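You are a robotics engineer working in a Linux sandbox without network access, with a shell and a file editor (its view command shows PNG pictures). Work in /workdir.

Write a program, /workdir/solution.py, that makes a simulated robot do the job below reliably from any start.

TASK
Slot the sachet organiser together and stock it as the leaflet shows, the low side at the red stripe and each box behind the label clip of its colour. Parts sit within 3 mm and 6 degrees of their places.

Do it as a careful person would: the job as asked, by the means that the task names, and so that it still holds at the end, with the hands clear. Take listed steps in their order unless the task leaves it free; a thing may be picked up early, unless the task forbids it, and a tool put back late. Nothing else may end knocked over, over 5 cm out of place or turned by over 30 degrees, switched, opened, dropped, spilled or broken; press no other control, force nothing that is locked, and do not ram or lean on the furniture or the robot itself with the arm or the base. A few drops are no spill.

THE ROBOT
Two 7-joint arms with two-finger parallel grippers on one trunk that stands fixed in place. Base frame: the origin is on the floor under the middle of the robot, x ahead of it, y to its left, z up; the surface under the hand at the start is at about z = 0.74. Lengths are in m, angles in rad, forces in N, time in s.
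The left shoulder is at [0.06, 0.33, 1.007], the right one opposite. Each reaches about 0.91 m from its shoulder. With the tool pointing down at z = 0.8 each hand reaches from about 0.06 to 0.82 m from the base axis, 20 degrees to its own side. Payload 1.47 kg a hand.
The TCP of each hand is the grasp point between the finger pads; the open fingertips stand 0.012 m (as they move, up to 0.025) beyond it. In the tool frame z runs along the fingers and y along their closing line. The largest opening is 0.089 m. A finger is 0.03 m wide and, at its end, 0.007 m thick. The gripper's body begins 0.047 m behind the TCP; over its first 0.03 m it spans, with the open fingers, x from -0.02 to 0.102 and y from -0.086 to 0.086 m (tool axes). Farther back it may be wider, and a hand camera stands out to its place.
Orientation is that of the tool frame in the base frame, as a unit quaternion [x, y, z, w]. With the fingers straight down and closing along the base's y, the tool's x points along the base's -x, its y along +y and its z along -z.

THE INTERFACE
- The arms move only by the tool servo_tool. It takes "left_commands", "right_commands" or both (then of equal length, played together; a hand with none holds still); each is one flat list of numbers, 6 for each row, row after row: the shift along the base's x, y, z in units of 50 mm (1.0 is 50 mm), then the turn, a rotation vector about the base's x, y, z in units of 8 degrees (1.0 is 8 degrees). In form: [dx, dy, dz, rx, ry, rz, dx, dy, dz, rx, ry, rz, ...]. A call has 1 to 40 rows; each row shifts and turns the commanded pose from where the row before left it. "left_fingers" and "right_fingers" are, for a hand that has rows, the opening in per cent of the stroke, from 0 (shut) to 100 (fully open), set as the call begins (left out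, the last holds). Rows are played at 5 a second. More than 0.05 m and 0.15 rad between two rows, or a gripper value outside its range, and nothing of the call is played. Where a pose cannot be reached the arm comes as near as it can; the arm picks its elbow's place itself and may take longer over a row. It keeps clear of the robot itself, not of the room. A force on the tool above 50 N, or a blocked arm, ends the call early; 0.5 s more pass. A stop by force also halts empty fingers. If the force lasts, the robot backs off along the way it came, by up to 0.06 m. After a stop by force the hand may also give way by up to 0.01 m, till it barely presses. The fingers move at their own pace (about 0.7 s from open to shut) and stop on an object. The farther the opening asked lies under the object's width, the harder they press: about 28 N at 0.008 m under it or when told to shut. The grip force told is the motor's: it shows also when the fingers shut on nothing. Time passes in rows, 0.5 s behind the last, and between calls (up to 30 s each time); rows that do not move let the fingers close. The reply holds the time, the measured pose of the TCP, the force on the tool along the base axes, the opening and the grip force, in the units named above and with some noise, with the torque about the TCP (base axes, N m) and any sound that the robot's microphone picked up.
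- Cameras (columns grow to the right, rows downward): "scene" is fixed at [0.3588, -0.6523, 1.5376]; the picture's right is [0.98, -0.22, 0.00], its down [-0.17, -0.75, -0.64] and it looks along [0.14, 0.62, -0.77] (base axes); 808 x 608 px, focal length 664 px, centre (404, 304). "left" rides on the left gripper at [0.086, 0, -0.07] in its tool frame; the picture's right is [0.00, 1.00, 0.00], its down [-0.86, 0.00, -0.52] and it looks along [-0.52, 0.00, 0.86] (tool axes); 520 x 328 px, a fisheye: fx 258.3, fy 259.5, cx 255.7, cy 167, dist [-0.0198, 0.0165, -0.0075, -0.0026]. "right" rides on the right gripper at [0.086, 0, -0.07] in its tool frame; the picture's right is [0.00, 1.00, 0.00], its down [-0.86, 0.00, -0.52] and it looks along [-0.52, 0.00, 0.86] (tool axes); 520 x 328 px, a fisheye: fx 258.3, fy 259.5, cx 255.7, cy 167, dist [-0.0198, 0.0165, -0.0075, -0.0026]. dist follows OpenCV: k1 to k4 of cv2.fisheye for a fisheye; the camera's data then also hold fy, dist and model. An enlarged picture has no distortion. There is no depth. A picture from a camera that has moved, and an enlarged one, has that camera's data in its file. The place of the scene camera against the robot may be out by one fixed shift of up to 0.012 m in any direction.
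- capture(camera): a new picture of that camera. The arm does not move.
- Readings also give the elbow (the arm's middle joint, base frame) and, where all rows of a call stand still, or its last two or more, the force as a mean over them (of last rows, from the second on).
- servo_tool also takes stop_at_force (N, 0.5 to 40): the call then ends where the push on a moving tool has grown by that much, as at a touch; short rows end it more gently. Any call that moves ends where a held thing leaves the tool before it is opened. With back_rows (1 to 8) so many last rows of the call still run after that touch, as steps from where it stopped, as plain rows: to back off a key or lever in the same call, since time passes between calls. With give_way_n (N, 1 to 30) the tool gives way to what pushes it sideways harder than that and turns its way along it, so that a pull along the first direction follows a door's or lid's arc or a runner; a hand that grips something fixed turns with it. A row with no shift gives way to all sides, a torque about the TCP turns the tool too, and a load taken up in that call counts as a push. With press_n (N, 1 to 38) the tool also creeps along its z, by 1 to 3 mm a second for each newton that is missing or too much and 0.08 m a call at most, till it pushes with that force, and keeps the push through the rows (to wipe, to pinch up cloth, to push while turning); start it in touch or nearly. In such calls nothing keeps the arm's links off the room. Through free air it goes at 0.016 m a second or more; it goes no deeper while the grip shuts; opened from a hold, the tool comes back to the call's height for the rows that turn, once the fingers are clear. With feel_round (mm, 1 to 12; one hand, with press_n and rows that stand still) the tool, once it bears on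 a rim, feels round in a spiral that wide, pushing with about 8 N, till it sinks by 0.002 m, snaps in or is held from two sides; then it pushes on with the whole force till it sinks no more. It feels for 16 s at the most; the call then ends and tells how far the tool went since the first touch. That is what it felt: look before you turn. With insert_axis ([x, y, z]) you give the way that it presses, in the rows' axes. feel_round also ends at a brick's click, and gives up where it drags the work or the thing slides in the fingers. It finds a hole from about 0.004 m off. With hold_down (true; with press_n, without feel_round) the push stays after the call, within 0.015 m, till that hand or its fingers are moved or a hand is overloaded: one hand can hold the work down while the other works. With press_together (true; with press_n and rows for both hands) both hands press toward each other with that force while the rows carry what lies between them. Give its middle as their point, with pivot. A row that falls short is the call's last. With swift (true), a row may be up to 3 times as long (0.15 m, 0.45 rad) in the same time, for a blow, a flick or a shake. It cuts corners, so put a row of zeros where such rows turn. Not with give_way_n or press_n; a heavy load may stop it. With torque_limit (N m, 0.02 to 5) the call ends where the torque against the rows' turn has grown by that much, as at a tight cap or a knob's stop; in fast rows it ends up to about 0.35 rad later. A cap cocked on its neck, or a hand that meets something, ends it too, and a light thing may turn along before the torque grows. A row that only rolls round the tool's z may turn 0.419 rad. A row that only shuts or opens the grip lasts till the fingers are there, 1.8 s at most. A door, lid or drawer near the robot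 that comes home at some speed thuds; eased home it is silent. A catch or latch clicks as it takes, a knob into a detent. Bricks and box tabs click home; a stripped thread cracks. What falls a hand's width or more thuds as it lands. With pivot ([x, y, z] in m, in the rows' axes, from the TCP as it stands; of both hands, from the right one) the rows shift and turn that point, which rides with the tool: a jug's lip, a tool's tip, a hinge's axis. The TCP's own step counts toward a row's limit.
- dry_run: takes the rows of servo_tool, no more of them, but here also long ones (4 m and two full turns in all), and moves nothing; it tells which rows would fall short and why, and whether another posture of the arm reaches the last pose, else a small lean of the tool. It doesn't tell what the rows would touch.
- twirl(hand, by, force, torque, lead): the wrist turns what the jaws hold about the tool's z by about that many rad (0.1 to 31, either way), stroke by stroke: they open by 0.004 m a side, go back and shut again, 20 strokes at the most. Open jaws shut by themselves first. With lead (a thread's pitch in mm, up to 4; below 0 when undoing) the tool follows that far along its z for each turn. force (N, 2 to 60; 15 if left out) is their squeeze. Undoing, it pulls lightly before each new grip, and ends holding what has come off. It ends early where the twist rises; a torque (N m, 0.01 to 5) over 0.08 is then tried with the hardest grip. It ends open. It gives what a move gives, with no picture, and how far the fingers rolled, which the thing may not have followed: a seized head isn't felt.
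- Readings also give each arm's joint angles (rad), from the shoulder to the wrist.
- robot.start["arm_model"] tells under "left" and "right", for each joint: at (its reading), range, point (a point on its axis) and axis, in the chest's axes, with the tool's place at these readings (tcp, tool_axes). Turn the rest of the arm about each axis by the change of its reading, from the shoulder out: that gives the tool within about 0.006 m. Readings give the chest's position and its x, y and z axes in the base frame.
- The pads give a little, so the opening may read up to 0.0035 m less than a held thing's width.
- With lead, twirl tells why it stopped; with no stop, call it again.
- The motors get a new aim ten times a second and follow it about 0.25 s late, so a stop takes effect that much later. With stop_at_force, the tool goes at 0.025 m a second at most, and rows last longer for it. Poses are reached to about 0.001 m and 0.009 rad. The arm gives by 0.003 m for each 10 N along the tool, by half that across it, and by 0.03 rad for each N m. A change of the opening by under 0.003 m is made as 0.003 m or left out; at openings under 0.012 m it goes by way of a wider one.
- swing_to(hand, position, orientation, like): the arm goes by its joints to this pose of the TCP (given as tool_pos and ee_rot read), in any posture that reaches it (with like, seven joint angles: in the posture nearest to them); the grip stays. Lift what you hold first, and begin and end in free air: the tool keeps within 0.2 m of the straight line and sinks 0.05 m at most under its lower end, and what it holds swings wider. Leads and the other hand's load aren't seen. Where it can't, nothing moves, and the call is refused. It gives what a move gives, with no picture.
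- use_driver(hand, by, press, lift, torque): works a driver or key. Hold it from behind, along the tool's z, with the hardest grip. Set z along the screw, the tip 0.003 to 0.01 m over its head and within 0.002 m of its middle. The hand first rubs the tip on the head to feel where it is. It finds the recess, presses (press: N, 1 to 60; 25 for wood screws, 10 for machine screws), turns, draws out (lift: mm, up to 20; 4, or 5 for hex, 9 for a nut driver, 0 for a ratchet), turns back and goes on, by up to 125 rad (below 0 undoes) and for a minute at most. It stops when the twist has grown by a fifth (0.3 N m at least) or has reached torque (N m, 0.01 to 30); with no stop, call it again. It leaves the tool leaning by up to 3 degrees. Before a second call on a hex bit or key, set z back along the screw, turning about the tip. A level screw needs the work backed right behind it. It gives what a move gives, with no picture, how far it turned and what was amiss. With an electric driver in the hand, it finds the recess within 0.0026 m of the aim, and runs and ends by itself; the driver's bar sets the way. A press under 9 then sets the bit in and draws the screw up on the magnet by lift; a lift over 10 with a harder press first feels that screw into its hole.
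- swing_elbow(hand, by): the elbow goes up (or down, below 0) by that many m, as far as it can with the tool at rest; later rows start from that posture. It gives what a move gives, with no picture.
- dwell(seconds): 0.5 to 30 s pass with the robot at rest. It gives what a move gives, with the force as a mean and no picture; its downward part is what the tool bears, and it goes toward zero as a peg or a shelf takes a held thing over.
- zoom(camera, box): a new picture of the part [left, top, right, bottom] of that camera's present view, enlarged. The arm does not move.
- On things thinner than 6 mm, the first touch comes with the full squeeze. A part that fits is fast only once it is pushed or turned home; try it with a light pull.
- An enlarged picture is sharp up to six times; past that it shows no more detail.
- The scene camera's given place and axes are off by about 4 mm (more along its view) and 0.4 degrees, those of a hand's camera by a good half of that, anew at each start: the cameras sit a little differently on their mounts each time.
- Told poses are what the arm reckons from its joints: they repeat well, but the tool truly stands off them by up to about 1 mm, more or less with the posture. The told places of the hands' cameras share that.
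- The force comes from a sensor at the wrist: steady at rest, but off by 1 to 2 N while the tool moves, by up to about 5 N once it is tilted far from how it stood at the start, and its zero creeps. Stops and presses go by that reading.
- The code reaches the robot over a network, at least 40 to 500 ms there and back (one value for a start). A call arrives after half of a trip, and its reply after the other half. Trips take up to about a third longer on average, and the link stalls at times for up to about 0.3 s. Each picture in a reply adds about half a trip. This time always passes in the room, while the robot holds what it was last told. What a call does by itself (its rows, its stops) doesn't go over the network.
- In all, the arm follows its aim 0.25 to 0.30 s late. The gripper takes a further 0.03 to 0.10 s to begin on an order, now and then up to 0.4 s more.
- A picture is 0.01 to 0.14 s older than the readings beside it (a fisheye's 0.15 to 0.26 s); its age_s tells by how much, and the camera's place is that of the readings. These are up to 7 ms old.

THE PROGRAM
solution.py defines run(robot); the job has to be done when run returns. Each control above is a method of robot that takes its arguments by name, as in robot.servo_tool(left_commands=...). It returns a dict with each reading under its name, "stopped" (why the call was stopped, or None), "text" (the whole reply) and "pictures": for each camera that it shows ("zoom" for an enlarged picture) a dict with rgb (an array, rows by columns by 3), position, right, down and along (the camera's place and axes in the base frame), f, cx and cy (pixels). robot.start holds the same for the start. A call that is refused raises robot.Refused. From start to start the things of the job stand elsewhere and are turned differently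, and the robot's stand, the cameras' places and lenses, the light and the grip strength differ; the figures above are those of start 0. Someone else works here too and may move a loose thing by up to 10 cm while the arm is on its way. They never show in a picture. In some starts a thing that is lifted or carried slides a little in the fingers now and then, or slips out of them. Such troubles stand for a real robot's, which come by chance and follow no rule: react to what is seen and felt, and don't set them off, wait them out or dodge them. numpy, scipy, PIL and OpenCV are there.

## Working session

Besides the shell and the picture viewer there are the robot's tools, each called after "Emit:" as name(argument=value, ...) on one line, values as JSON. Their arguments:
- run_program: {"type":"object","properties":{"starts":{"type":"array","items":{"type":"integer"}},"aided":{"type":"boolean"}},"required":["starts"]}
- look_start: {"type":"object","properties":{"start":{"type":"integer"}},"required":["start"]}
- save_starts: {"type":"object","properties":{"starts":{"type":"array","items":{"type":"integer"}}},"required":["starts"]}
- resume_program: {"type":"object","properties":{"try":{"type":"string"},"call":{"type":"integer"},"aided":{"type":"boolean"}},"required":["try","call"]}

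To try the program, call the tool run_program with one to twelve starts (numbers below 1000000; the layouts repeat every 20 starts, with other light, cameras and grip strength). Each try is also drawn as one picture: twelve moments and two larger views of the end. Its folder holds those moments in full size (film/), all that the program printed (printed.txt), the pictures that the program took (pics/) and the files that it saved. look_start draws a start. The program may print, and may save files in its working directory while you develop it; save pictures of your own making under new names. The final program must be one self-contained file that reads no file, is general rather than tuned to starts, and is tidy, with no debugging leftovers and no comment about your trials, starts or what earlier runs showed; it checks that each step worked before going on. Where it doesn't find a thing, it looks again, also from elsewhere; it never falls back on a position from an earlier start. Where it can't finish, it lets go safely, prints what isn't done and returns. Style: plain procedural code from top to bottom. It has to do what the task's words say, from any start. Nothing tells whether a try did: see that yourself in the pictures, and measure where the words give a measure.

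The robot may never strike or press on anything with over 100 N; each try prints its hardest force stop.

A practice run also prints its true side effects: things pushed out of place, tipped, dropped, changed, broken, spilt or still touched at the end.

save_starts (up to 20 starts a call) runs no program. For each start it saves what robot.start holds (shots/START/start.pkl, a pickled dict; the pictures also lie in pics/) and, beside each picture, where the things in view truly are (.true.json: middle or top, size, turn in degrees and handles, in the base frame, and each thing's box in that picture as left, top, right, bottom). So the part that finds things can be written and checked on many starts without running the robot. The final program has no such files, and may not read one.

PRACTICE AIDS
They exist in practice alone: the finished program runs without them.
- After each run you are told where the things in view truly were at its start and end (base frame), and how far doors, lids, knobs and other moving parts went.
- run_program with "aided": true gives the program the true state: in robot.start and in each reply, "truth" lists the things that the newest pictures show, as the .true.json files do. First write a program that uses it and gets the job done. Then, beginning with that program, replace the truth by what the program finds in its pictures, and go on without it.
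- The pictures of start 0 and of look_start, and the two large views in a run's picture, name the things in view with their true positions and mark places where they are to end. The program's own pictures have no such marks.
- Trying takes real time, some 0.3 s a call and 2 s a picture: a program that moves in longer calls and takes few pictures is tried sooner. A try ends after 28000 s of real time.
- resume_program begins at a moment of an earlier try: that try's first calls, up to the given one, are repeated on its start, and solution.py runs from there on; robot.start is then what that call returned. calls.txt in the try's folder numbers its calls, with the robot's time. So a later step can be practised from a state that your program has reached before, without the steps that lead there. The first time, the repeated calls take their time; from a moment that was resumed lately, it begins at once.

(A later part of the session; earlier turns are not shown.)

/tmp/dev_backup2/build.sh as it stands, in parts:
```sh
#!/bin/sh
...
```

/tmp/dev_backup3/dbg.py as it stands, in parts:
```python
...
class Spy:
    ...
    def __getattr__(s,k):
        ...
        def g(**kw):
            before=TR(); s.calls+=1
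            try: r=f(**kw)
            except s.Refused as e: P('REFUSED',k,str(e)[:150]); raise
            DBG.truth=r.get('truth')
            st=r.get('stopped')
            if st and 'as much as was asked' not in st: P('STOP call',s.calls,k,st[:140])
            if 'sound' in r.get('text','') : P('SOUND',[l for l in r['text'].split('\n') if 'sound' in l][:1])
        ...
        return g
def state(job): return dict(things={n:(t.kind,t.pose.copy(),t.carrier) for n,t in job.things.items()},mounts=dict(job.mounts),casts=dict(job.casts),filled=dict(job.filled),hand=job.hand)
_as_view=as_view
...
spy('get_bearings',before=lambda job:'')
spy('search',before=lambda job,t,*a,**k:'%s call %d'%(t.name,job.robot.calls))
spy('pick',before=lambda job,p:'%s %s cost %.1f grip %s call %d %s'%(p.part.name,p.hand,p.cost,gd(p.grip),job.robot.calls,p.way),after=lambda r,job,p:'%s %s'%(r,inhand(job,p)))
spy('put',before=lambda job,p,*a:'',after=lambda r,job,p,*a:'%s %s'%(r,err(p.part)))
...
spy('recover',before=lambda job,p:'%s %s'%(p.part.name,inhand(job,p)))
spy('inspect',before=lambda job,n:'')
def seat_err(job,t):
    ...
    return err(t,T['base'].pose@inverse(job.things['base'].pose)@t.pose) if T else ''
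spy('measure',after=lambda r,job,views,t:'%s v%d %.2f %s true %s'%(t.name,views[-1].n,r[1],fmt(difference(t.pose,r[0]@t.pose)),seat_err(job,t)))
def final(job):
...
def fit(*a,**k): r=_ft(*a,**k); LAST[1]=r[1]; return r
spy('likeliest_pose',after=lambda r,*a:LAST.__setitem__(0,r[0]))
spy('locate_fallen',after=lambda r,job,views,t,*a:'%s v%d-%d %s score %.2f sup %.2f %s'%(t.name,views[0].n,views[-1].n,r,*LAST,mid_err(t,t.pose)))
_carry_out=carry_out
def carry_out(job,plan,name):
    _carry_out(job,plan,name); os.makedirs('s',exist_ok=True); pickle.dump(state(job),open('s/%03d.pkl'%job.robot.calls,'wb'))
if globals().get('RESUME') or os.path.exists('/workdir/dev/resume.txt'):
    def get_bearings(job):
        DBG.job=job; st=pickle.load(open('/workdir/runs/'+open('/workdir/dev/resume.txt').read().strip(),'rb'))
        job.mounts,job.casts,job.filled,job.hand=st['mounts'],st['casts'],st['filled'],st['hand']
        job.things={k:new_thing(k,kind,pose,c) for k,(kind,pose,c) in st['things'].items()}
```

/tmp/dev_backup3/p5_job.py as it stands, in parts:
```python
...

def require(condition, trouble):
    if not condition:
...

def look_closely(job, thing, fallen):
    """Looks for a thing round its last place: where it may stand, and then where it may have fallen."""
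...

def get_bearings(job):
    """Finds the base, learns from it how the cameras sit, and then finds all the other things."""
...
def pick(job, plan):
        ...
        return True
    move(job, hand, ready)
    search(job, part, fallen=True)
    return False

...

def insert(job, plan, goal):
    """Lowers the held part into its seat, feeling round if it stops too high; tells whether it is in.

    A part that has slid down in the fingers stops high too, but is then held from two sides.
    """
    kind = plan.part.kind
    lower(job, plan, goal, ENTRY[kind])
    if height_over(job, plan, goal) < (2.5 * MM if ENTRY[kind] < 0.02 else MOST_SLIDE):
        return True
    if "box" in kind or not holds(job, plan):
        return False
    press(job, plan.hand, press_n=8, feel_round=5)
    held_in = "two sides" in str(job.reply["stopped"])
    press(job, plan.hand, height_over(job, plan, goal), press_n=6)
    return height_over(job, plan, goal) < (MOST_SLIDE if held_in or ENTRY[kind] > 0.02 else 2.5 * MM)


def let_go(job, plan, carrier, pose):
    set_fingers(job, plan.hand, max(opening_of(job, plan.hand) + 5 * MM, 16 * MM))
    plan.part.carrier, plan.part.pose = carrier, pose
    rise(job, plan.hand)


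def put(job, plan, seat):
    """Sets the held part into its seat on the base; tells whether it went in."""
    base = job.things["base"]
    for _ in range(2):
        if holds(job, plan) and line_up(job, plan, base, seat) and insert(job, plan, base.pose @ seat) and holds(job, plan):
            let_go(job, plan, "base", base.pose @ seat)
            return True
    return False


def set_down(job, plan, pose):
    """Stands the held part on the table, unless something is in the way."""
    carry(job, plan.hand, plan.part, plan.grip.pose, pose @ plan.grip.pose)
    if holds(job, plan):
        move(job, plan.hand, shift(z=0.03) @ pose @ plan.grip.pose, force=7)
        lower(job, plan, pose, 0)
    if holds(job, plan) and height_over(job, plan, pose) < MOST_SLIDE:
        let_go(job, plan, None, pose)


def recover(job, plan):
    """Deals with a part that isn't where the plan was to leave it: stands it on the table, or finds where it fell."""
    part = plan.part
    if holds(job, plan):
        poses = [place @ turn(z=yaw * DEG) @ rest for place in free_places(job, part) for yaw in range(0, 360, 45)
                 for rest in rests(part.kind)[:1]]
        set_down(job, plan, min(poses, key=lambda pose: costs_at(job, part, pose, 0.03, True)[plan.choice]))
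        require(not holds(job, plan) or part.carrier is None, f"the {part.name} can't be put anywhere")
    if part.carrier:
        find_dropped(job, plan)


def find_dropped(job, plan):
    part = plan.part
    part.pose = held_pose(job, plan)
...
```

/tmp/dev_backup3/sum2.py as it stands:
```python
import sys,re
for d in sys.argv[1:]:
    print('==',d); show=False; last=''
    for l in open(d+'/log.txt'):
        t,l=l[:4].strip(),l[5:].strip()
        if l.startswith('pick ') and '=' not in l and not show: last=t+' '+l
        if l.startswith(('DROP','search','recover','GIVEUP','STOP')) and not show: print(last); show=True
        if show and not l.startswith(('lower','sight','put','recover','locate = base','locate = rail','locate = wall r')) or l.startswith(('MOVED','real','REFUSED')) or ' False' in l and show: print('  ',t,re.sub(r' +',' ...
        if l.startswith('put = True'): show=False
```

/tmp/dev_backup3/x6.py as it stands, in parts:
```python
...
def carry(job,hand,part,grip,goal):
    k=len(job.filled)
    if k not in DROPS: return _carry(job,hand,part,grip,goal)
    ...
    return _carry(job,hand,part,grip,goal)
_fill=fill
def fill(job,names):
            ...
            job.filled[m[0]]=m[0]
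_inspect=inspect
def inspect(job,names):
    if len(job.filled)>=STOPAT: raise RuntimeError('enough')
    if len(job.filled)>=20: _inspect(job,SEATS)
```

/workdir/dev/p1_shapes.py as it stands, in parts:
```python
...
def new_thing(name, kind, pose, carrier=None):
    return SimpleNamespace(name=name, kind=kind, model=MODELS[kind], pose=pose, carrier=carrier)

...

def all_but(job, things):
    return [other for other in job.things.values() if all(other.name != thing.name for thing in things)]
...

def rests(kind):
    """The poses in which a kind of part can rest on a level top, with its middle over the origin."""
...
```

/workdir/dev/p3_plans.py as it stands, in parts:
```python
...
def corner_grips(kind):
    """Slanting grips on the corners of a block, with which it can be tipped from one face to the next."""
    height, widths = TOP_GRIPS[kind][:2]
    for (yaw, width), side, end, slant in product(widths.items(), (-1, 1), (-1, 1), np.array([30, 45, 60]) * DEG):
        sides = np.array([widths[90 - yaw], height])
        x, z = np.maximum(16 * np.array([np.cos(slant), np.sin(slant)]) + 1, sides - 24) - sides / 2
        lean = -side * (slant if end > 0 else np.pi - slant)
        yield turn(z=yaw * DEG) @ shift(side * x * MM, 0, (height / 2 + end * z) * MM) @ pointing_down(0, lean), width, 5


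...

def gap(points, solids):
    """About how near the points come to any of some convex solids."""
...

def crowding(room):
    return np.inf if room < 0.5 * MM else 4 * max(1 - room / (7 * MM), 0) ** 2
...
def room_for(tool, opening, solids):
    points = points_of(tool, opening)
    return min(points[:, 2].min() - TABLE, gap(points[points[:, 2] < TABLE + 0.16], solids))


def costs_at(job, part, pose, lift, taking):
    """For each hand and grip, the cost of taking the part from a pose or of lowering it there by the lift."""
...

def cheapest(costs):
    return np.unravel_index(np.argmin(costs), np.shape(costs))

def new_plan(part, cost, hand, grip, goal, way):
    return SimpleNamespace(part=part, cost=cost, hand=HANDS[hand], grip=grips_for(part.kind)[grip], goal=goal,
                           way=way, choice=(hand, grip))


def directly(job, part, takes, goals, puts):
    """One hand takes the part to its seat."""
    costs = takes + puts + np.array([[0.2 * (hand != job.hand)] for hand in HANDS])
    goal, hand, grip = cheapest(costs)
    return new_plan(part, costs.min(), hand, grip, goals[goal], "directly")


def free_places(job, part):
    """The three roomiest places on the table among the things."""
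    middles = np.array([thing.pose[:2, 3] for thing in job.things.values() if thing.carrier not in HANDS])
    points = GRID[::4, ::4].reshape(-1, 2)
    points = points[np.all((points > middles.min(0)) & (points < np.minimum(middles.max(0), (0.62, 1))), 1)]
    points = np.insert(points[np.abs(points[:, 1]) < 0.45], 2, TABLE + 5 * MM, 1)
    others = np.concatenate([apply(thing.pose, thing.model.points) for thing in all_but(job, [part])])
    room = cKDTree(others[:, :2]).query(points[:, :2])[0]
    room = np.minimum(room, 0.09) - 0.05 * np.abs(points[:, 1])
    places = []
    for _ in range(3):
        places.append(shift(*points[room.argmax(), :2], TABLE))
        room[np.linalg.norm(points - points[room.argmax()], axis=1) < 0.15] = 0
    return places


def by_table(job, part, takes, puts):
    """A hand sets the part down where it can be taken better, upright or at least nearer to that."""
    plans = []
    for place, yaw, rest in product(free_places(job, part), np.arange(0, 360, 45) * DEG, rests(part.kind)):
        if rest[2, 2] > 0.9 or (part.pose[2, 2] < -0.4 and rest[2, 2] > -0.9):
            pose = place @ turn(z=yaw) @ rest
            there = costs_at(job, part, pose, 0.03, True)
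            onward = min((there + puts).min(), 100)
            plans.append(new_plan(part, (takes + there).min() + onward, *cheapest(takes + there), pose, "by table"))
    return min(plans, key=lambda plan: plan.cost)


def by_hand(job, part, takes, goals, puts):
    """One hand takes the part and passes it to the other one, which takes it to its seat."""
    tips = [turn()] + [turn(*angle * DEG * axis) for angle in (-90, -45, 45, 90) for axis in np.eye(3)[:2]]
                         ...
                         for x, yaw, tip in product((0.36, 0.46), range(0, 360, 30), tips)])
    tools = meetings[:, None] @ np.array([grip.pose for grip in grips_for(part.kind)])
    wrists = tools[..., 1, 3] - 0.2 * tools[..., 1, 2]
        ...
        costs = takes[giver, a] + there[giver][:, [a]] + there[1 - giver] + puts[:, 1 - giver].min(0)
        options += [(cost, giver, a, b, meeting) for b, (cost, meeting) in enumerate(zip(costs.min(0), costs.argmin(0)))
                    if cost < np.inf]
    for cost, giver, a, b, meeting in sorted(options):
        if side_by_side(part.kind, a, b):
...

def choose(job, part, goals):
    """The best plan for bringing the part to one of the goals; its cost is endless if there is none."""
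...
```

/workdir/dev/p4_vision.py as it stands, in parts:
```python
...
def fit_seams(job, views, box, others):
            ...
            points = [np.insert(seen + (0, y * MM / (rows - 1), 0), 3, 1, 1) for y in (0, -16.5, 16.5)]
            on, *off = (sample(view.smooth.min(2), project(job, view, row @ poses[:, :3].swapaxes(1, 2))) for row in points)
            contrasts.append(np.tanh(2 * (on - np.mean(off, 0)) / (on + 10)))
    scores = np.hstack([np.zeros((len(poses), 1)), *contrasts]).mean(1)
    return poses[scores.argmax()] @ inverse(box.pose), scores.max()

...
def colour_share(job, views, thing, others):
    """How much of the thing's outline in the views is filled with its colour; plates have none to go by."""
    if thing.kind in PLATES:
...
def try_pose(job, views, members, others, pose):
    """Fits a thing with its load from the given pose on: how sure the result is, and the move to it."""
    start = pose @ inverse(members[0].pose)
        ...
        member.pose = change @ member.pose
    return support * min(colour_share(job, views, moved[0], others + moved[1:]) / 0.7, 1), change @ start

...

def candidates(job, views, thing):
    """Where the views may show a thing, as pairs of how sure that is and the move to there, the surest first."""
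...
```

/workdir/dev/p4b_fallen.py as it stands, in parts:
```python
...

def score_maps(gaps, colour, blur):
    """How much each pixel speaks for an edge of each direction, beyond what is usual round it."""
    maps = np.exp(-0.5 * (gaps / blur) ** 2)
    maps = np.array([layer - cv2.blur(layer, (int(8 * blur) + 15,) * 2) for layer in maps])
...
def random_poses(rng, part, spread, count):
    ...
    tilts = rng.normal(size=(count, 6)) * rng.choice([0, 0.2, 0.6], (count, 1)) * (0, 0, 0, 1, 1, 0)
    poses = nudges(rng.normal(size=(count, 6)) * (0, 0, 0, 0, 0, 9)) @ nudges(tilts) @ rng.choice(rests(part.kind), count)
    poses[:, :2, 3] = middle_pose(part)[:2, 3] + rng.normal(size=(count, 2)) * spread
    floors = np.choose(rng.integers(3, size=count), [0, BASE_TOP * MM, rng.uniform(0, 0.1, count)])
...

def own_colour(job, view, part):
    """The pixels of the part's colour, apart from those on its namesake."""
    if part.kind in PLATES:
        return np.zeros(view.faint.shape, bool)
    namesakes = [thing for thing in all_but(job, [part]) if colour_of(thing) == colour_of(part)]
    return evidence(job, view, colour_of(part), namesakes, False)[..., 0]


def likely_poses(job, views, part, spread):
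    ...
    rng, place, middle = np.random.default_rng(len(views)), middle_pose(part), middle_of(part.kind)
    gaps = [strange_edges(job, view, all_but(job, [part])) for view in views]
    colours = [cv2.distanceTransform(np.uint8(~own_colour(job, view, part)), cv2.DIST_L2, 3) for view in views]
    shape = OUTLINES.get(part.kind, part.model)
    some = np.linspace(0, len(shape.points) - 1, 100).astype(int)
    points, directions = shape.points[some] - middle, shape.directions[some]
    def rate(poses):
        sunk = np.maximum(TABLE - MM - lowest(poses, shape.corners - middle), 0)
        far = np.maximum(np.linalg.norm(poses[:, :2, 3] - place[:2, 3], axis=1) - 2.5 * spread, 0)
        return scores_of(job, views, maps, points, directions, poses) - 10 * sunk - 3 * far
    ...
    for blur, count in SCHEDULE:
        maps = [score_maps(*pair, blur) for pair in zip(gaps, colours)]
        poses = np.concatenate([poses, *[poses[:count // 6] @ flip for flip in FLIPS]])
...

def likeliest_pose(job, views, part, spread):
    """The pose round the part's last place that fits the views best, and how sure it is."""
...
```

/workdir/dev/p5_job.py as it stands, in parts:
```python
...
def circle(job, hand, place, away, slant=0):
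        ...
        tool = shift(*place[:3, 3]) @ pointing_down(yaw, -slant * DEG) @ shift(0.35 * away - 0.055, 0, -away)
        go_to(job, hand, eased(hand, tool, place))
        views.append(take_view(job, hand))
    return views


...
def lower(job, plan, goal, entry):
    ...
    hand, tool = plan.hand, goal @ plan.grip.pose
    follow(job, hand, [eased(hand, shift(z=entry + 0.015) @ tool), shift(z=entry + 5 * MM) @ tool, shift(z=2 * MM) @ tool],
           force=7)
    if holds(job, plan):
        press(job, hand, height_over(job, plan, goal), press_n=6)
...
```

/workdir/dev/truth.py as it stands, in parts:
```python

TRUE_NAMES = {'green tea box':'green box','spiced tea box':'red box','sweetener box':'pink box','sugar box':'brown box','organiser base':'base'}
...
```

```bash
cd /workdir; cat > /tmp/d2.py <<'EOF'
exec(open('/workdir/dev/t_fall.py').read().split("if __name__")[0])
from PIL import Image
C=cases(); rows=[]
for i,name in ((17,'red clip'),(17,'brown clip'),(11,'brown clip'),(6,'brown clip'),(3,'brown clip'),(0,'red clip'),(18,None),(20,None)):
    job,V,part=load_case(*C[i]); place=shift(*middle_pose(part)[:2,3],TABLE); m,part.pose=likeliest_pose(job,V,part,0.06); t=part
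    if name:
        t=job.things[name]; job.things['ghost']=placed(t,t.pose); job.things['ghost'].name=colour_of(t)+' ghost'
        m,p=likeliest_pose(job,V,placed(t,shift(*middle_pose(part)[:2,3],TABLE)),0.06); t=placed(t,p)
    print(i,name,'%.2f'%m,(middle_pose(t)[:3,3]*1000).round()); row=[]
    for v in V:
        im=draw(job,v,[t],[]); c=np.clip(project(job,v,middle_pose(t)[None,:3,3])[0],0,519).astype(int)
        im=np.pad(im,((60,60),(60,60),(0,0))); row.append(cv2.resize(im[c[1]:c[1]+120,c[0]:c[0]+120],None,fx=1.6,fy=1.6))
    rows.append(np.hstack(row))
Image.fromarray(np.hstack([np.vstack(rows[:4]),np.vstack(rows[4:])])).save('/workdir/pics/t.png')
EOF
OMP_NUM_THREADS=1 python3 /tmp/d2.py
```

```text
17 red clip 0.60 [322. 116. 744.]
17 brown clip 0.60 [322. 116. 744.]
11 brown clip 0.48 [ 418. -155.  747.]
6 brown clip 0.46 [427. 181. 749.]
3 brown clip 0.47 [ 533. -145.  749.]
0 red clip 0.37 [566. 116. 748.]
18 None 0.30 [582. -87. 781.]
20 None 0.33 [648.  56. 765.]
```

View /workdir/pics/t.png

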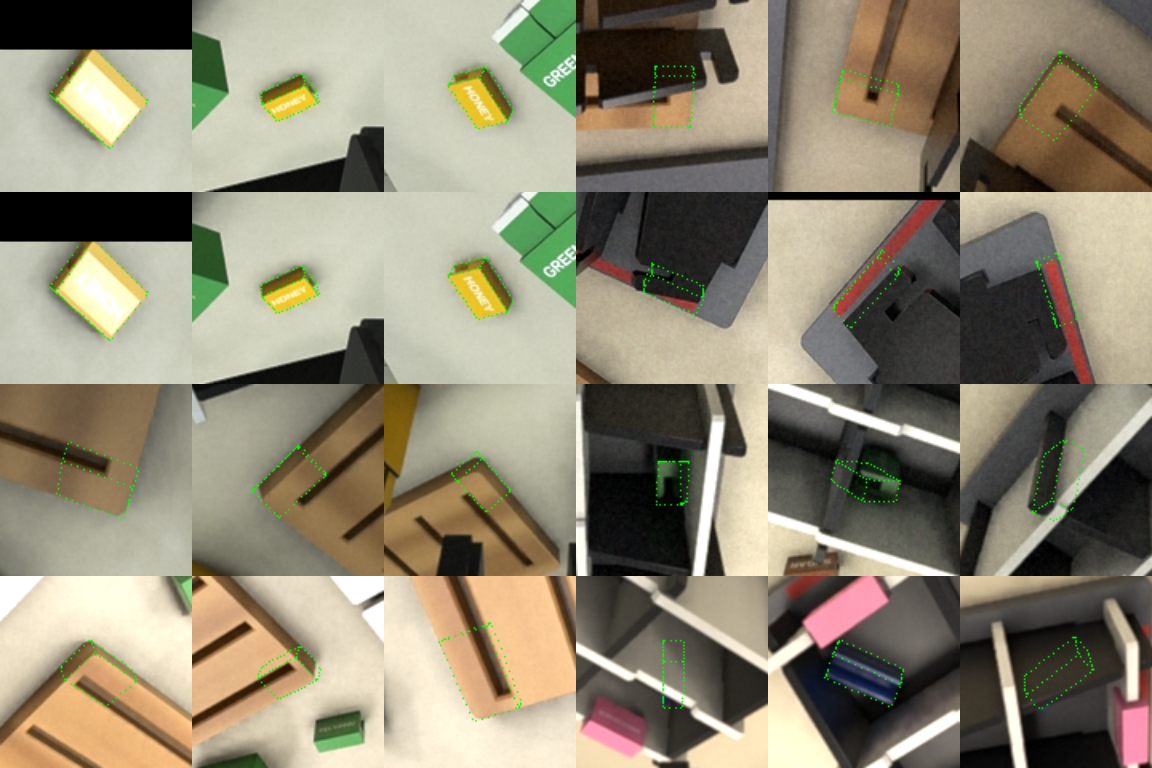

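```bash
cd /workdir; cat > /tmp/e3.py <<'EOF'
exec(open('/tmp/ed.py').read())
# ---- p1
sub(P1,"pose=pose, carrier=carrier)","pose=pose, carrier=carrier,\n                           tries=0, misses=[], checked=False)")
sub(P1,'''def all_but(job''','''def seated(job, name):
    """The part that is in the seat of this name, if any."""
    goal = job.things["base"].pose @ SEATS[name]
    return next((part for part in load_of(job, "base") if distance(part.pose, goal) < MM), None)


def goals_for(job, name):
    """The poses in which a part fills a seat: a wall has just one, the others may be either way round."""
    goal = job.things["base"].pose @ SEATS[name]
    return [goal, goal @ turn(z=np.pi)] if name in job.things else [goal]


def all_but(job''')
sub(P1,'''def rests(kind)''','''def over_base(job, part):
    x, y = (inverse(job.things["base"].pose) @ middle_pose(part))[:2, 3]
    return abs(x) < 125 * MM and abs(y) < 80 * MM


def rests(kind)''')
# ---- p3
sub(P3,'''    """Slanting grips on the corners of a block, with which it can be tipped from one face to the next."""
    height, widths = TOP_GRIPS[kind][:2]
    for (yaw, width), side, end, slant in product(widths.items(), (-1, 1), (-1, 1), np.array([30, 45, 60]) * DEG):
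''','''    """Grips from all round a block; with the slanting ones it can be tipped from one face to the next."""
    (height, widths), slants = TOP_GRIPS[kind][:2], np.array([0, 30, 45, 60, 90]) * DEG
    for (yaw, width), side, end, slant in product(widths.items(), (-1, 1), (-1, 1), slants):
''')
sub(P3,'''        yield turn(z=yaw * DEG) @ shift(side * x * MM, 0, (height / 2 + end * z) * MM) @ pointing_down(0, lean), width, 5
''','''        place = shift(side * x * MM, 0, (height / 2 + end * z) * MM)
        yield turn(z=yaw * DEG) @ place @ pointing_down(0, lean), width, 5
''')
between(P3,'def gap(points','def crowding','''def gaps(points, solids):
    """About how near each point comes to any of some convex solids."""
    return np.min([np.ones(len(points))] + [(faces[:, :3] @ points.T + faces[:, 3:]).max(0) for faces in solids], 0)


def gap(points, solids):
    return gaps(points, solids).min(initial=1)


''')
sub(P3,'return min(points[:, 2].min() - TABLE, gap','return min(points[:, 2].min() + MM - TABLE, gap')
between(P3,'def costs_at','def cheapest','''def grip_poses(kind):
    return np.array([grip.pose for grip in grips_for(kind)])


def costs_at(job, part, pose, lift=0.03, taking=True):
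    """For each hand and grip, the cost of taking the part from a pose or of lowering it there by the lift."""
    grips, solids, tools = grips_for(part.kind), obstacles(job, part, pose), pose @ grip_poses(part.kind)
    costs = np.array([np.maximum(efforts(hand, tools), efforts(hand, shift(z=lift) @ tools)) for hand in HANDS])
    costs[:, (np.abs(tools[:, 2, 1]) > (0.95 if taking else 0.1)) | (tools[:, 2, 2] > -0.2)] = np.inf
    for i in np.flatnonzero(costs.min(0) < np.inf):
        crowded = crowding(room_for(tools[i], grips[i].opening, solids)) if taking else np.inf
        if crowded > 4:
            crowded = 6 * taking + crowding(room_for(tools[i], grips[i].width + 2 * LEAST_PLAY, solids))
        costs[:, i] += grips[i].cost / 2 + crowded
    for miss in part.misses:
        alike = np.sum(tools[:, :3, :3] * miss[:3, :3], (1, 2)) - 2
        costs += 5 * np.maximum(alike, 0) * (distance(miss, pose) < 0.15)
    return costs


''')
between(P3,'def new_plan','def by_hand','''def new_plan(part, cost, hand, grip, goal, way):
    return SimpleNamespace(part=part, cost=cost, hand=HANDS[hand], grip=grips_for(part.kind)[grip], goal=goal,
                           way=way, choice=(hand, grip))


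def directly(job, part, takes, goals, puts):
    """One hand takes the part to one of the goals."""
    costs = takes + puts + np.array([[0.2 * (hand != job.hand)] for hand in HANDS])
    goal, hand, grip = cheapest(costs)
    return new_plan(part, costs.min(), hand, grip, goals[goal], "directly")


def free_places(job, part):
    """The three roomiest places on the table among the things, each at eight headings."""
    middles = np.array([thing.pose[:2, 3] for thing in job.things.values() if thing.carrier not in HANDS])
    points = GRID[::4, ::4].reshape(-1, 2)
    points = points[np.all((points > middles.min(0)) & (points < np.minimum(middles.max(0), (0.62, 1))), 1)]
    points = points[np.abs(points[:, 1]) < 0.45]
    others = np.concatenate([apply(thing.pose, thing.model.points) for thing in all_but(job, [part])])
    room = np.minimum(cKDTree(others[:, :2]).query(points)[0], 0.09) - 0.05 * np.abs(points[:, 1])
    for _ in range(3):
        best = points[room.argmax()]
        room[np.linalg.norm(points - best, axis=1) < 0.15] = -1
        yield from (shift(*best, TABLE) @ turn(z=yaw * DEG) for yaw in range(0, 360, 45))


def table_costs(job, part, pose):
    """The costs of the grips on a part that rests on the table, with the room that it has there itself."""
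    room = gap(apply(pose, part.model.points), obstacles(job, part, pose))
    return costs_at(job, part, pose) + crowding(room - 5 * MM)


def by_table(job, part, takes, puts):
    """A hand sets the part down where it can be taken better, and no less upright than it was."""
    poses, tippings, plans = grip_poses(part.kind), [], []
    for rest in rests(part.kind):
        slopes = (rest @ poses)[:, 2]
        handy = (slopes[:, 0] > -0.6) & (np.abs(slopes[:, 1]) < 0.1) & (slopes[:, 2] < -0.2)
        tippings.append(np.where(handy, 1 - rest[2, 2], 2))
    for place, rest in product(free_places(job, part), rests(part.kind)):
        if rest[2, 2] > part.pose[2, 2] - 0.7:
            there = table_costs(job, part, place @ rest)
            onward = there + (puts if rest[2, 2] > 0.9 else 30 + 30 * np.min(tippings, 0))
            cost = (takes + there).min() + min(onward.min(), 150)
            plans.append(new_plan(part, cost, *cheapest(takes + there), place @ rest, "by table"))
    return min(plans, key=lambda plan: plan.cost)


''')
sub(P3,'''    """One hand takes the part and passes it to the other one, which takes it to its seat."""''','''    """One hand takes the part and passes it to the other one, which takes it to one of the goals."""''')
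sub(P3,'meetings[:, None] @ np.array([grip.pose for grip in grips_for(part.kind)])','meetings[:, None] @ grip_poses(part.kind)')
sub(P3,'''        options += [(cost, giver, a, b, meeting) for b, (cost, meeting) in enumerate(zip(costs.min(0), costs.argmin(0)))
                    if cost < np.inf]
''','''        options += [(cost, giver, a, b, costs[:, b].argmin()) for b, cost in enumerate(costs.min(0)) if cost < np.inf]
''')
between(P3,'def choose',None,'''def choose(job, part, board, goals):
    """The best plan for bringing the part to one of the goals on a board; its cost is endless if there is none."""
    takes = costs_at(job, part, part.pose)
    puts = np.array([costs_at(job, part, goal, ENTRY[part.kind] + 5 * MM, False) for goal in goals])
    plan = directly(job, part, takes, goals, puts)
    if plan.cost > 12 and takes.min() < np.inf and puts.min() < np.inf:
        relay = by_hand(job, part, takes, goals, puts) if part.kind in PLATES else by_table(job, part, takes, puts)
        relay.cost += 8
        plan = min(plan, relay, key=lambda option: option.cost)
    plan.board = job.things[board]
    return plan


def plan_for(job, name):
    """The best plan for filling a seat; of the walls, any will do, but one that is out of its rack goes first."""
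    walls = [wall for wall in load_of(job, None) if wall.kind == "wall"] or load_of(job, "wall rack")
    parts = [job.things[name]] if name in job.things else walls
    return min((choose(job, part, "base", goals_for(job, name)) for part in parts), key=lambda plan: plan.cost)


def plan_away(job, part):
    """The best plan for getting a part out of the way: a plate into its rack, anything else onto the table."""
    for rack, places in RACKS.items():
        for home in [job.things[rack].pose @ place for name, _, place in places if name == part.name]:
            return choose(job, part, rack, [home, home @ turn(z=np.pi)])
    return by_table(job, part, costs_at(job, part, part.pose), 0)


def next_plans(job, step):
    """Plans for the next move, the most wanted first: to fill the hardest seat, or else to make room for that."""
    plans = sorted((plan_for(job, name) for name in step if not seated(job, name)), key=lambda plan: -plan.cost)
    loose = [part for part in load_of(job, None) if part.kind not in BOARDS]
    strays = [part for part in loose if over_base(job, part)]
    yield from (plan for plan in plans if not strays or any(plan.part is stray for stray in strays))
    stuck = (strays or [plans[0].part])[0]
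    blockers = [part for part in loose if part is not stuck and distance(part.pose, stuck.pose) < 0.15]
    last = max((i for i, names in enumerate(STEPS) if any(seated(job, name) for name in names)), default=-1)
    if last > (-1 if strays else STEPS.index(step)):
        blockers = [part for name in STEPS[last] if (part := seated(job, name))]
    for part in strays + sorted(blockers, key=lambda part: distance(part.pose, stuck.pose)):
        yield plan_away(job, part)
''')
# ---- p4
sub(P4,'''            on, *off = (sample(view.smooth.min(2), project(job, view, row @ poses[:, :3].swapaxes(1, 2))) for row in points)
''','''            on, *off = (sample(view.smooth.min(2), project(job, view, row @ poses[:, :3].swapaxes(1, 2)))
                        for row in points)
''')
sub(P4,'inverse(box.pose), scores.max()','inverse(box.pose), max(scores.max(), 0) ** 2')
sub(P4,'how sure the result is, and the move to it."""','how sure the result is, and its pose."""')
sub(P4,'/ 0.7, 1), change @ start','/ 0.7, 1), moved[0].pose')
between(P4,'def candidates',None,'''def standing_pose(job, views, thing):
    """The pose that fits the views best if the thing has at most been pushed about, and how sure it is."""
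    members = [thing, *load_of(job, thing.name)]
    others = all_but(job, members)
    tries = [try_pose(job, views, members, others, thing.pose)]
    if tries[0][0] < SURE + 0.2 and stands(thing):
        tries += [try_pose(job, views, members, others, pose) for pose in guesses(job, views, thing, others)]
    return surest(tries)


def surest(finds):
    return max(finds, key=lambda find: find[0])


def relocate(job, thing, pose):
    for part in load_of(job, thing.name):
        part.pose = pose @ inverse(thing.pose) @ part.pose
    thing.pose = pose


def locate(job, views, thing):
    """Looks for a thing where it was, and else anywhere in the views; tells whether it was found."""
    merit, pose = standing_pose(job, views, thing)
    found = merit > (SURE - 0.1 if near(thing.pose, pose, 5 * MM, 5) else SURE)
    if found:
        relocate(job, thing, pose)
    return found
''')
sub(P4,'''    """How much of the thing's outline in the views is filled with its colour; plates have none to go by."""''','''    """How much of the thing's outline in the views is filled with its colour; plates have none to go by."""''')
# ---- p4b
sub(P4B,'''def own_colour(job, view, part):
    """The pixels of the part's colour, apart from those on its namesake."""
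    if part.kind in PLATES:
        return np.zeros(view.faint.shape, bool)
    namesakes = [thing for thing in all_but(job, [part]) if colour_of(thing) == colour_of(part)]
    return evidence(job, view, colour_of(part), namesakes, False)[..., 0]
''','''def namesakes(job, part):
    return [thing for thing in all_but(job, [part]) if colour_of(thing) == colour_of(part)]


def colour_gaps(job, view, part):
    """How far each pixel is from the part's colour."""
    if part.kind in PLATES:
        return np.full(view.faint.shape, 99)
    own = evidence(job, view, colour_of(part), namesakes(job, part), False)[..., 0]
    return cv2.distanceTransform(np.uint8(~own), cv2.DIST_L2, 3)
''')
sub(P4B,'''    gaps = [strange_edges(job, view, all_but(job, [part])) for view in views]
    colours = [cv2.distanceTransform(np.uint8(~own_colour(job, view, part)), cv2.DIST_L2, 3) for view in views]
    shape = OUTLINES.get(part.kind, part.model)
''','''    clues = [(strange_edges(job, view, all_but(job, [part])), colour_gaps(job, view, part)) for view in views]
    boards = [job.things[name].model.hulls[0] @ inverse(job.things[name].pose) for name in BOARDS]
    shape = OUTLINES.get(part.kind, part.model)
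''')
sub(P4B,'''        far = np''','''        sunk += np.maximum(shape.corners[:, 1].max() - 2 * MM - gaps(poses[:, :3, 3], boards), 0) * 3
        far = np''')
sub(P4B,'for pair in zip(gaps, colours)]','for pair in clues]')
sub(P4B,'def score_maps(gaps, colour, blur)','def score_maps(edges, colour, blur)'); sub(P4B,'(gaps / blur)','(edges / blur)')
between(P4B,'def likeliest_pose',None,'''def fallen_pose(job, views, part, spread):
    """The pose round the part's last place that fits the views best, and how sure it is."""
    known, finds = all_but(job, [part]), []
    for score, pose in likely_poses(job, views, part, spread)[:8]:
        trial = placed(part, pose @ shift(*-middle_of(part.kind)))
        trial.model = OUTLINES["clip"] if part.kind == "clip" else part.model
        change, support = fit(job, views, [trial], known, free(part.kind, 2.4), pose)
        trial.pose = change @ trial.pose
        seen = np.mean([in_sight(job, view, apply(trial.pose, trial.model.points), [trial, *known]) for view in views])
        merit = score + (support - SURE) * seen + 0.15 * (part.kind in PLATES)
        finds.append((merit * min(colour_share(job, views, trial, namesakes(job, part)) / 0.2, 1), trial.pose))
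    return surest(finds)
''')
sub(P4B,'''    poses = nudges(rng.normal(size=(count, 6)) * (0, 0, 0, 0, 0, 9)) @ nudges(tilts) @ rng.choice(rests(part.kind), count)
''','''    spins = rng.normal(size=(count, 6)) * (0, 0, 0, 0, 0, 9)
    poses = nudges(spins) @ nudges(tilts) @ rng.choice(rests(part.kind), count)
''')
for f in ('/workdir/dev/t_fall.py','/tmp/d2.py'): sub(f,'likeliest_pose','fallen_pose',99)
EOF
python3 /tmp/e3.py
cat > /tmp/d2.py <<'EOF'
exec(open('/workdir/dev/t_fall.py').read().split("if __name__")[0])
C=cases()
for i in [int(x) for x in sys.argv[1].split(',')]:
    job,V,part=load_case(*C[i]); m,part.pose=fallen_pose(job,V,part,0.06); out=[]; tr=truth_of(V,part,part.pose)
    place=shift(*middle_pose(part)[:2,3],TABLE)
    for name in ('red clip','brown clip','yellow box') if i%3==0 or i in (11,17) else ():
        t=job.things[name]
        if t is part: continue
        job.things['ghost']=placed(t,t.pose); job.things['ghost'].name='ghost x' if t.kind in PLATES else colour_of(t)+' ghost'
        out.append('%s %.2f'%(name,fallen_pose(job,V,placed(t,place),0.06)[0]))
    print(i,part.name,'%.2f'%m,tr,'|',*out,flush=True)
EOF
(OMP_NUM_THREADS=1 python3 /tmp/d2.py 0,2,4,6,8,10,12,14,16,18,20,22,24 > /tmp/a.txt & OMP_NUM_THREADS=1 python3 /tmp/d2.py 1,3,5,7,9,11,13,15,17,19,21,23 > /tmp/b.txt; wait); sort -n /tmp/a.txt /tmp/b.txt
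```

```text
0 wall 4 0.53 d1 t55/56 | red clip 0.30 brown clip 0.22 yellow box 0.00
1 wall 1 0.61 d0 t89/90 |
2 wall 1 0.63 d2 t0/0 |
3 wall 2 0.60 d2 t0/0 | red clip 0.16 brown clip 0.31 yellow box 0.02
4 wall 4 0.61 d2 t1/0 |
5 tall rail 0.45 d1 t27/27 |
6 low rail 0.88 d1 t89/90 | red clip 0.25 brown clip 0.39 yellow box 0.00
7 wall 1 0.86 d1 t90/90 |
8 wall 2 0.67 d1 t0/0 |
9 tall rail 0.57 d1 t0/0 | red clip 0.06 brown clip 0.33 yellow box -0.00
10 medium rail 0.64 d2 t75/75 |
11 red clip 0.84 d1 t90/90 | brown clip 0.29 yellow box 0.31
12 brown clip 0.86 d2 t1/0 | red clip 0.25 yellow box 0.26
13 yellow clip 0.81 [285  31 749] t179 |
14 header 0.66 [632 254 745] t97 |
15 blue box 0.84 [471 194 767] t83 | red clip 0.27 brown clip 0.32 yellow box 0.01
16 yellow box 0.52 [516 -46 845] t159 |
17 green box 0.80 d2 t95/94 | red clip 0.00 brown clip 0.32 yellow box 0.02
18 green clip 0.27 d11 t94/90 | red clip 0.19 brown clip 0.26 yellow box -0.00
19 yellow clip 0.00 [617 186 754] t42 |
20 blue clip 0.32 [650  54 773] t179 |
21 header 0.56 [767 184 752] t79 | red clip 0.13 brown clip 0.30 yellow box 0.02
22 blue box 0.68 [562 220 768] t90 |
23 red box 0.62 d1 t24/25 |
24 pink box 0.78 d1 t90/90 | red clip 0.00 brown clip 0.27 yellow box 0.00
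```

```bash
cd /workdir; cat > /tmp/e4.py <<'EOF'
exec(open('/tmp/ed.py').read())
between(P5,'def look_closely','def get_bearings','''def look_closely(job, thing, fallen, slant):
    """Looks round a thing's place, where it may stand or else have fallen; tells how surely it was found."""
    hand = nearer_hand(thing.pose)
    views = circle(job, hand, thing.pose, 0.28, slant)
    if not fallen and locate(job, views, thing):
        return 1
    if thing.kind in BOARDS:
        return 0
    for name in BOARDS:
        if distance(job.things[name].pose, thing.pose) < 0.22:
            locate(job, views, job.things[name])
    merit, thing.pose = fallen_pose(job, views, thing, 0.06)
    if merit > FAINT - 0.05:
        views += circle(job, hand, middle_pose(thing), 0.18, -10 if over_base(job, thing) else 25)
        merit, thing.pose = fallen_pose(job, views, thing, 0.02)
    return merit


def search(job, thing, fallen=False):
    """Looks closely round a thing's last place, and then at whatever resembles it from three rows of viewpoints."""
    last, finds = thing.pose, [(0, thing.pose)]
    for row, slant in ((None, 10), (None, -12), (0.44, 10), (0.52, 10), (0.36, 0)):
        relocate(job, thing, last)
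        if row:
            views = survey(job, row)
            anyhow = thing.kind in PLATES or (fallen and row != 0.52)
            merit, pose = fallen_pose(job, views, thing, 0.15) if anyhow else standing_pose(job, views, thing)
            relocate(job, thing, pose)
        if thing.pose[0, 3] < 1:
            finds.append((look_closely(job, thing, fallen, slant), thing.pose))
            if finds[-1][0] > PLAIN:
                break
    merit, pose = surest(finds)
    thing.carrier = None
    require(merit > FAINT, f"the {thing.name} isn't to be found")
    relocate(job, thing, pose)
    take_stock(job, thing)


def take_stock(job, part):
    """Counts a part as seated if it is near enough to a seat of its own; the limit widens a little with each try."""
    part.carrier = None
    for name in STEPS[0] if part.kind == "wall" else SEATS.keys() & {part.name}:
        for goal in goals_for(job, name):
            if near(part.pose, goal, (2.5 + part.tries / 2) * MM, 5) and not seated(job, name):
                part.pose, part.carrier = goal, "base"


''')
sub(P5,'''def require(condition''','''# How surely a search has to find a thing to end at once, and to be believed at all.
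PLAIN, FAINT = 0.43, 0.25


def require(condition''')
sub(P5,'''    move(job, hand, ready)
    search(job, part, fallen=True)
''','''    part.misses.append(tool)
    move(job, hand, ready)
    search(job, part, fallen=True)
''')
between(P5,'def insert','def let_go','''def insert(job, plan, goal):
    """Lowers the held part into its seat, feeling round if it stops too high; tells whether it is in.

    A part that has slid down in the fingers stops high too, but is then held from two sides.
    """
    kind = plan.part.kind
    shallow, slide = ENTRY[kind] < 0.02, MOST_SLIDE / (2 if kind == "clip" else 1)
    lower(job, plan, goal, ENTRY[kind])
    if height_over(job, plan, goal) < (2.5 * MM if shallow else slide):
        return True
    if kind in BOXES or not holds(job, plan):
        return False
    press(job, plan.hand, press_n=8, feel_round=5)
    held_in = "two sides" in str(job.reply["stopped"])
    press(job, plan.hand, height_over(job, plan, goal), press_n=6)
    return height_over(job, plan, goal) < (2.5 * MM if shallow and not held_in else slide)


''')
between(P5,'def let_go',None,'''def let_go(job, plan, carrier, pose):
    set_fingers(job, plan.hand, max(opening_of(job, plan.hand) + 5 * MM, 16 * MM))
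    plan.part.carrier, plan.part.pose, plan.part.checked = carrier, pose, False
    rise(job, plan.hand)


def put(job, plan, board, seat):
    """Sets the held part into a seat on a board; tells whether it went in."""
    for _ in range(2):
        if line_up(job, plan, board, seat) and insert(job, plan, board.pose @ seat) and holds(job, plan):
            let_go(job, plan, board.name, board.pose @ seat)
            return True
        if not holds(job, plan):
            return False
    plan.part.misses.append(board.pose @ seat @ plan.grip.pose)
    return False


def set_down(job, plan, pose):
    """Stands the held part on the table, unless something is in the way."""
    carry(job, plan.hand, plan.part, plan.grip.pose, pose @ plan.grip.pose)
    if holds(job, plan):
        move(job, plan.hand, shift(z=0.03) @ pose @ plan.grip.pose, force=7)
        lower(job, plan, pose, 0)
    if holds(job, plan) and height_over(job, plan, pose) < MOST_SLIDE:
        let_go(job, plan, None, pose)


def recover(job, plan):
    """Deals with a part that didn't get where the plan was to leave it: sets it down, or finds where it fell."""
    part = plan.part
    if holds(job, plan):
        poses = [place @ rest for place in free_places(job, part) for rest in rests(part.kind)
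                 if rest[2, 2] > held_pose(job, plan)[2, 2] - 0.7]
        set_down(job, plan, min(poses, key=lambda pose: table_costs(job, part, pose)[plan.choice] - 9 * pose[2, 2]))
    if part.carrier:
        part.pose = held_pose(job, plan)
        part.carrier, part.pose = None, shift(*middle_pose(part)[:2, 3], TABLE)
        set_fingers(job, plan.hand, min(plan.grip.opening + 0.01, STROKE))
        for other in load_of(job, "base"):
            other.checked &= other.kind not in ("clip", "header") or distance(other.pose, part.pose) > 0.2
        search(job, part, fallen=True)
    else:
        search(job, job.things["base"])


def carry_out(job, plan):
    """Tries to follow a plan, and ends with empty hands."""
    plan.part.tries += 1
    board = None if plan.way == "by table" else plan.board
    seat = board and inverse(board.pose) @ (plan.then if plan.way == "by hand" else plan).goal
    if not pick(job, plan):
        return
    try:
        if plan.way == "by hand" and hand_over(job, plan):
            plan = plan.then
        if plan.way == "by table":
            set_down(job, plan, plan.goal)
        elif plan.way == "directly":
            put(job, plan, board, seat)
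    finally:
        if plan.part.carrier in HANDS:
            recover(job, plan)


# ---------------------------------------------------------------- the job

MOST_MOVES = 70


def measure(job, views, part):
    """The move from a part's seat to where the views show it, and whether they do."""
    if part.kind in BOXES:
        change, support = fit_seams(job, views, part, all_but(job, [part]))
        return change, support > SURE
    change, support = fit(job, views, [part], all_but(job, [part]), level(6, 6) + (0, 0, 10 * MM, 0, 0, 0))
    return change, support > SURE + (0.2 if part.kind == "clip" else 0.1)


def inspect(job):
    """Checks from three sides that the newly seated parts sit right; any that doesn't counts as loose again."""
    base = job.things["base"]
    views = circle(job, nearer_hand(base.pose), base.pose @ shift(z=0.07), 0.2)
    if not locate(job, views, base):
        search(job, base)
    for part in load_of(job, "base"):
        if not part.checked:
            change, shown = measure(job, views, part)
            if shown:
                part.pose = change @ part.pose
                take_stock(job, part)
            else:
                search(job, part, fallen=True)
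            part.checked = True


def open_seats(job, names):
    return [name for name in names if not seated(job, name)]


def assemble(job):
    """Works on the first step of the leaflet that isn't complete, and inspects it once it is."""
    for _ in range(MOST_MOVES):
        step = next((step for step in STEPS if open_seats(job, step)), None)
        if step is None:
            return
        plan = next((plan for plan in next_plans(job, step) if plan.cost < np.inf), None)
        require(plan, "no hand can bring the next part to its place")
        carry_out(job, plan)
        if not open_seats(job, step):
            inspect(job)
    require(not open_seats(job, SEATS), "too many moves have failed")


def run(robot):
    job = SimpleNamespace(robot=robot, reply=robot.start, things=all_things(), hand="left",
                          aims={}, casts={}, mounts={hand: np.eye(4) for hand in HANDS})
    job.aims = {hand: tool_pose(job, hand) for hand in HANDS}
    try:
        get_bearings(job)
        assemble(job)
        print("The organiser is slotted together and stocked.")
    except (RuntimeError, robot.Refused) as trouble:
        print(f"Stopped, because {trouble}. Not done:", ", ".join(open_seats(job, SEATS)))
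    for hand in HANDS:
        park(job, hand)
''')
sub(P5,'"box" in','"box" in') if '"box" in' in open(P5).read() else None
sub(P4,'"box" in thing.kind','thing.kind in BOXES',9)
EOF
python3 /tmp/e4.py; sh dev/build.sh p5_job.py; python3 -m pyflakes solution.py 2>&1 | head; awk 'length>120{print FILENAME": "FNR": "length}' dev/p[1-5]*.py
```

```text
1624 solution.py
python3.13: No module named pyflakes
dev/p5_job.py: 212: 123
```

```bash
cd /workdir; cat > /tmp/e5.py <<'EOF'
exec(open('/tmp/ed.py').read())
sub(P5,'''        go_to(job, hand, eased(hand, tool, place))
        views.append''','''        go_to(job, hand, eased(hand, tool, place))
        if opening_of(job, hand) < 0.9 * STROKE:
            set_fingers(job, hand, STROKE)
        views.append''')
sub(P5,'''    follow(job, hand, [eased(hand, shift(z=entry + 0.015) @ tool), shift(z=entry + 5 * MM) @ tool, shift(z=2 * MM) @ tool],
           force=7)
''','''    path = [eased(hand, shift(z=entry + 0.015) @ tool), shift(z=entry + 5 * MM) @ tool, shift(z=2 * MM) @ tool]
    follow(job, hand, path, force=7)
''')
D='/workdir/dev/dbg.py'
sub(D,"filled=dict(job.filled),","filled={n:seated(job,n).name for n in SEATS if seated(job,n)},")
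sub(D,"            before=TR(); s.calls+=1\n","            before=TR(); s.calls+=1\n            if DBG.job and DBG.job.reply['time']>globals().get('LIMIT',1900) and not DBG.tag: DBG.tag='late'; raise RuntimeError('time')\n")
sub(D,"if st and 'as much as was asked' not in st: P('STOP call',s.calls,k,st[:140])",
"if st and 'feel_round' not in kw and 'press_n' not in kw: h=DBG.job.hand; P('STOP call',s.calls,k,'force' if 'as much as was asked' in st else st[:140],(np.array(r[h+'_tool_pos'])*1000).round(),np.round(r[h+'_ft_force']))")
sub(D,"spy('search',before=lambda job,t,*a,**k:'%s call %d'%(t.name,job.robot.calls))","spy('search',before=lambda job,t,*a,**k:'%s call %d'%(t.name,job.robot.calls),after=lambda r,job,t,*a,**k:'%s on %s %s'%(t.name,t.carrier,mid_err(t,t.pose)))")
sub(D,"spy('inspect',before=lambda job,n:'')","spy('inspect',before=lambda job:'')")
sub(D,"'%s v%d %.2f %s true %s'%(t.name,views[-1].n,r[1],","'%s v%d %s %.2f %s true %s'%(t.name,views[-1].n,r[1],LAST[1],")
between(D,"spy('likeliest_pose'","_carry_out=",'''_fs=fit_seams
def fit_seams(*a): r=_fs(*a); LAST[1]=r[1]; return r
spy('fallen_pose',after=lambda r,job,views,t,*a:'%s v%d-%d %.2f %s'%(t.name,views[0].n,views[-1].n,r[0],mid_err(t,r[1])))
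''')
sub(D,'''def carry_out(job,plan,name):
    _carry_out(job,plan,name);''','''def carry_out(job,plan):
    _carry_out(job,plan);''')
sub(D,"job.mounts,job.casts,job.filled,job.hand=st['mounts'],st['casts'],st['filled'],st['hand']","job.mounts,job.casts,job.hand=st['mounts'],st['casts'],st['hand']")
sub(D,"for k,(kind,pose,c) in st['things'].items()}","for k,(kind,pose,c) in st['things'].items()}\n        for t in job.things.values(): t.checked=True")
sub(D,"job.robot.calls,p.way)","job.robot.calls,p.way+(' to '+p.board.name if p.way!='by table' and p.board.name!='base' else ''))")
X='/workdir/dev/x6.py'
sub(X,"k=len(job.filled)","k=20-len(open_seats(job,SEATS))")
between(X,"_fill=fill",None,'''_inspect=inspect
def inspect(job):
    _inspect(job)
    if 20-len(open_seats(job,SEATS))>=STOPAT: raise RuntimeError('enough')
''')
open('/workdir/dev/sum2.py','w').write('''import sys,re
# prints only what is unusual in a run
for d in sys.argv[1:]:
    print('==',d); show=False; last=''; low=[]
    for l in open(d+'/log.txt'):
        t,l=l[:4].strip(),l[5:].strip(); s=re.sub(r' +',' ',l.replace('. ',' ').replace('.]',']')).replace('[ ','[').replace('servo_tool ','').replace(' directly','').replace('fallen_pose =','fp')
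        if l.startswith('pick ') and '=' not in l and not show: last=t+' '+s
        m=re.match(r'insert = (\\w+) h (\\S+)',l)
        if l.startswith(('DROP','search','recover','GIVEUP','pick = F','insert = F')) or l.startswith('STOP') and 'force' not in l or l.startswith('measure') and 'False' in l:
            if not show and last: print(last); last=''
            show=True
        if show and not l.startswith(('lower','sight','put','recover','inspect','FEEL','FINAL','locate = base','locate = rail','locate = wall r')) and not (l.startswith('search') and '=' not in l) and not (l.startswith('measure') and 'True' in l) or l.startswith(('MOVED','real','REFUSED')) or ' False' in l and show: print('  ',t,s[:140])
        if l.startswith('put = True') or l.startswith('pick') and last=='' and 0: show=False
        if l.startswith('FINAL'):
            E=[(max(abs(float(x)) for x in m[1:4]),abs(float(m[4])),m[0].strip()) for m in re.findall(r'([a-z]+ \\w+)\\((\\S+) (\\S+) (\\S+)\\|(\\S+?)\\)',l)]
            print('   FINAL worst',[(e[2],e[0]) for e in sorted(E)[::-1][:3]],max(e[1] for e in E))
    print('  ',open(d+'/printed.txt').read().strip()[-300:])
''')
EOF
python3 /tmp/e5.py; cat > dev/t_lie.py <<'EOF'
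exec(open('/workdir/dev/t_plan.py').read().split("if __name__")[0])
rng=np.random.default_rng(int(sys.argv[1]))
for st in range(int(sys.argv[1]),20,2):
    T,how=layout(st); job=SimpleNamespace(things=T,hand='right'); B=T['base'].pose; out=[]; t0=time.time()
    for t in T.values():
        for name in SEATS:
            if name.replace('slot','wall')==t.name and t.kind in PLATES[:4]: t.pose,t.carrier=B@SEATS[name],'base'
    for name in ('red clip','blue clip','brown box','pink box'):
        part=T[name]; home=part.pose
        if 'box' in name:
            for n in list(STEPS[4])+['header']: T[n].pose,T[n].carrier=B@SEATS[n],'base'
        for _ in range(99):
            p=home[:2,3]+rng.uniform()*(B[:2,3]-home[:2,3])+rng.normal(size=2)*0.03; k=rng.choice([1,2,1,2,5,3] if 'clip' in name else [1,2,3,4])
            part.pose=shift(*p,TABLE)@turn(z=rng.uniform(0,7))@rests(part.kind)[k]
            if gap(apply(part.pose,part.model.points),obstacles(job,part,part.pose))>0: break
        s='%s%d'%(name.split()[1][0],k)
        for _ in range(5):
            plan=plan_for(job,name); s+=' %.0f'%plan.cost
            if plan.cost==np.inf or plan.way=='directly': break
            part.pose=plan.goal
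        out.append(s); part.pose=home
    print(st,'%.0fs'%(time.time()-t0),' | '.join(out),flush=True)
EOF
(OMP_NUM_THREADS=1 python3 dev/t_lie.py 0 > /tmp/a.txt 2>&1 & OMP_NUM_THREADS=1 python3 dev/t_lie.py 1 > /tmp/b.txt 2>&1; wait); sort -n /tmp/a.txt /tmp/b.txt
```

```text
0 24s c1 17 1 | c5 53 21 1 | b4 19 6 | b1 55 15 3
1 15s c5 54 7 | c1 20 0 | b2 46 5 | b3 27 3
2 33s c5 57 21 0 | c5 55 22 0 | b2 48 18 0 | b4 16 3
3 16s c3 17 | c3 46 7 | b3 17 0 | b1 22 3
4 22s c3 51 6 | c3 51 6 | b4 18 0 | b4 46 17 5
5 8s c3 inf | c1 inf | b1 8 | b3 47 16 3
6 11s c2 18 1 | c1 25 2 | b1 15 4 | b1 20 3
7 16s c3 46 6 | c1 17 0 | b2 17 0 | b2 46 7
8 14s c1 21 0 | c1 28 0 | b1 50 4 | b2 47 9
9 18s c2 49 18 1 | c1 21 0 | b1 7 | b4 46 20 3
10 22s c2 20 1 | c3 7 | b3 46 12 0 | b3 46 20 3
11 19s c3 46 15 0 | c5 60 7 | b1 18 0 | b1 16 4
12 17s c1 20 3 | c2 51 17 2 | b4 13 1 | b3 24 7
13 11s c2 inf | c5 55 6 | b3 47 14 0 | b2 8
14 19s c1 20 1 | c2 49 18 1 | b2 13 1 | b4 15 3
15 16s c3 47 6 | c3 46 6 | b3 28 0 | b2 16 3
16 18s c1 16 1 | c2 49 17 0 | b2 5 | b1 46 17 5
17 11s c3 inf | c1 53 18 0 | b1 17 0 | b1 9
18 19s c5 55 7 | c2 22 1 | b3 48 14 0 | b4 17 3
19 8s c3 12 | c2 17 0 | b1 6 | b2 49 8
```

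```bash
cd /workdir; rm -f dev/resume.txt; sh dev/build.sh p5_job.py truth.py dbg.py
```

```text
1756 solution.py
```

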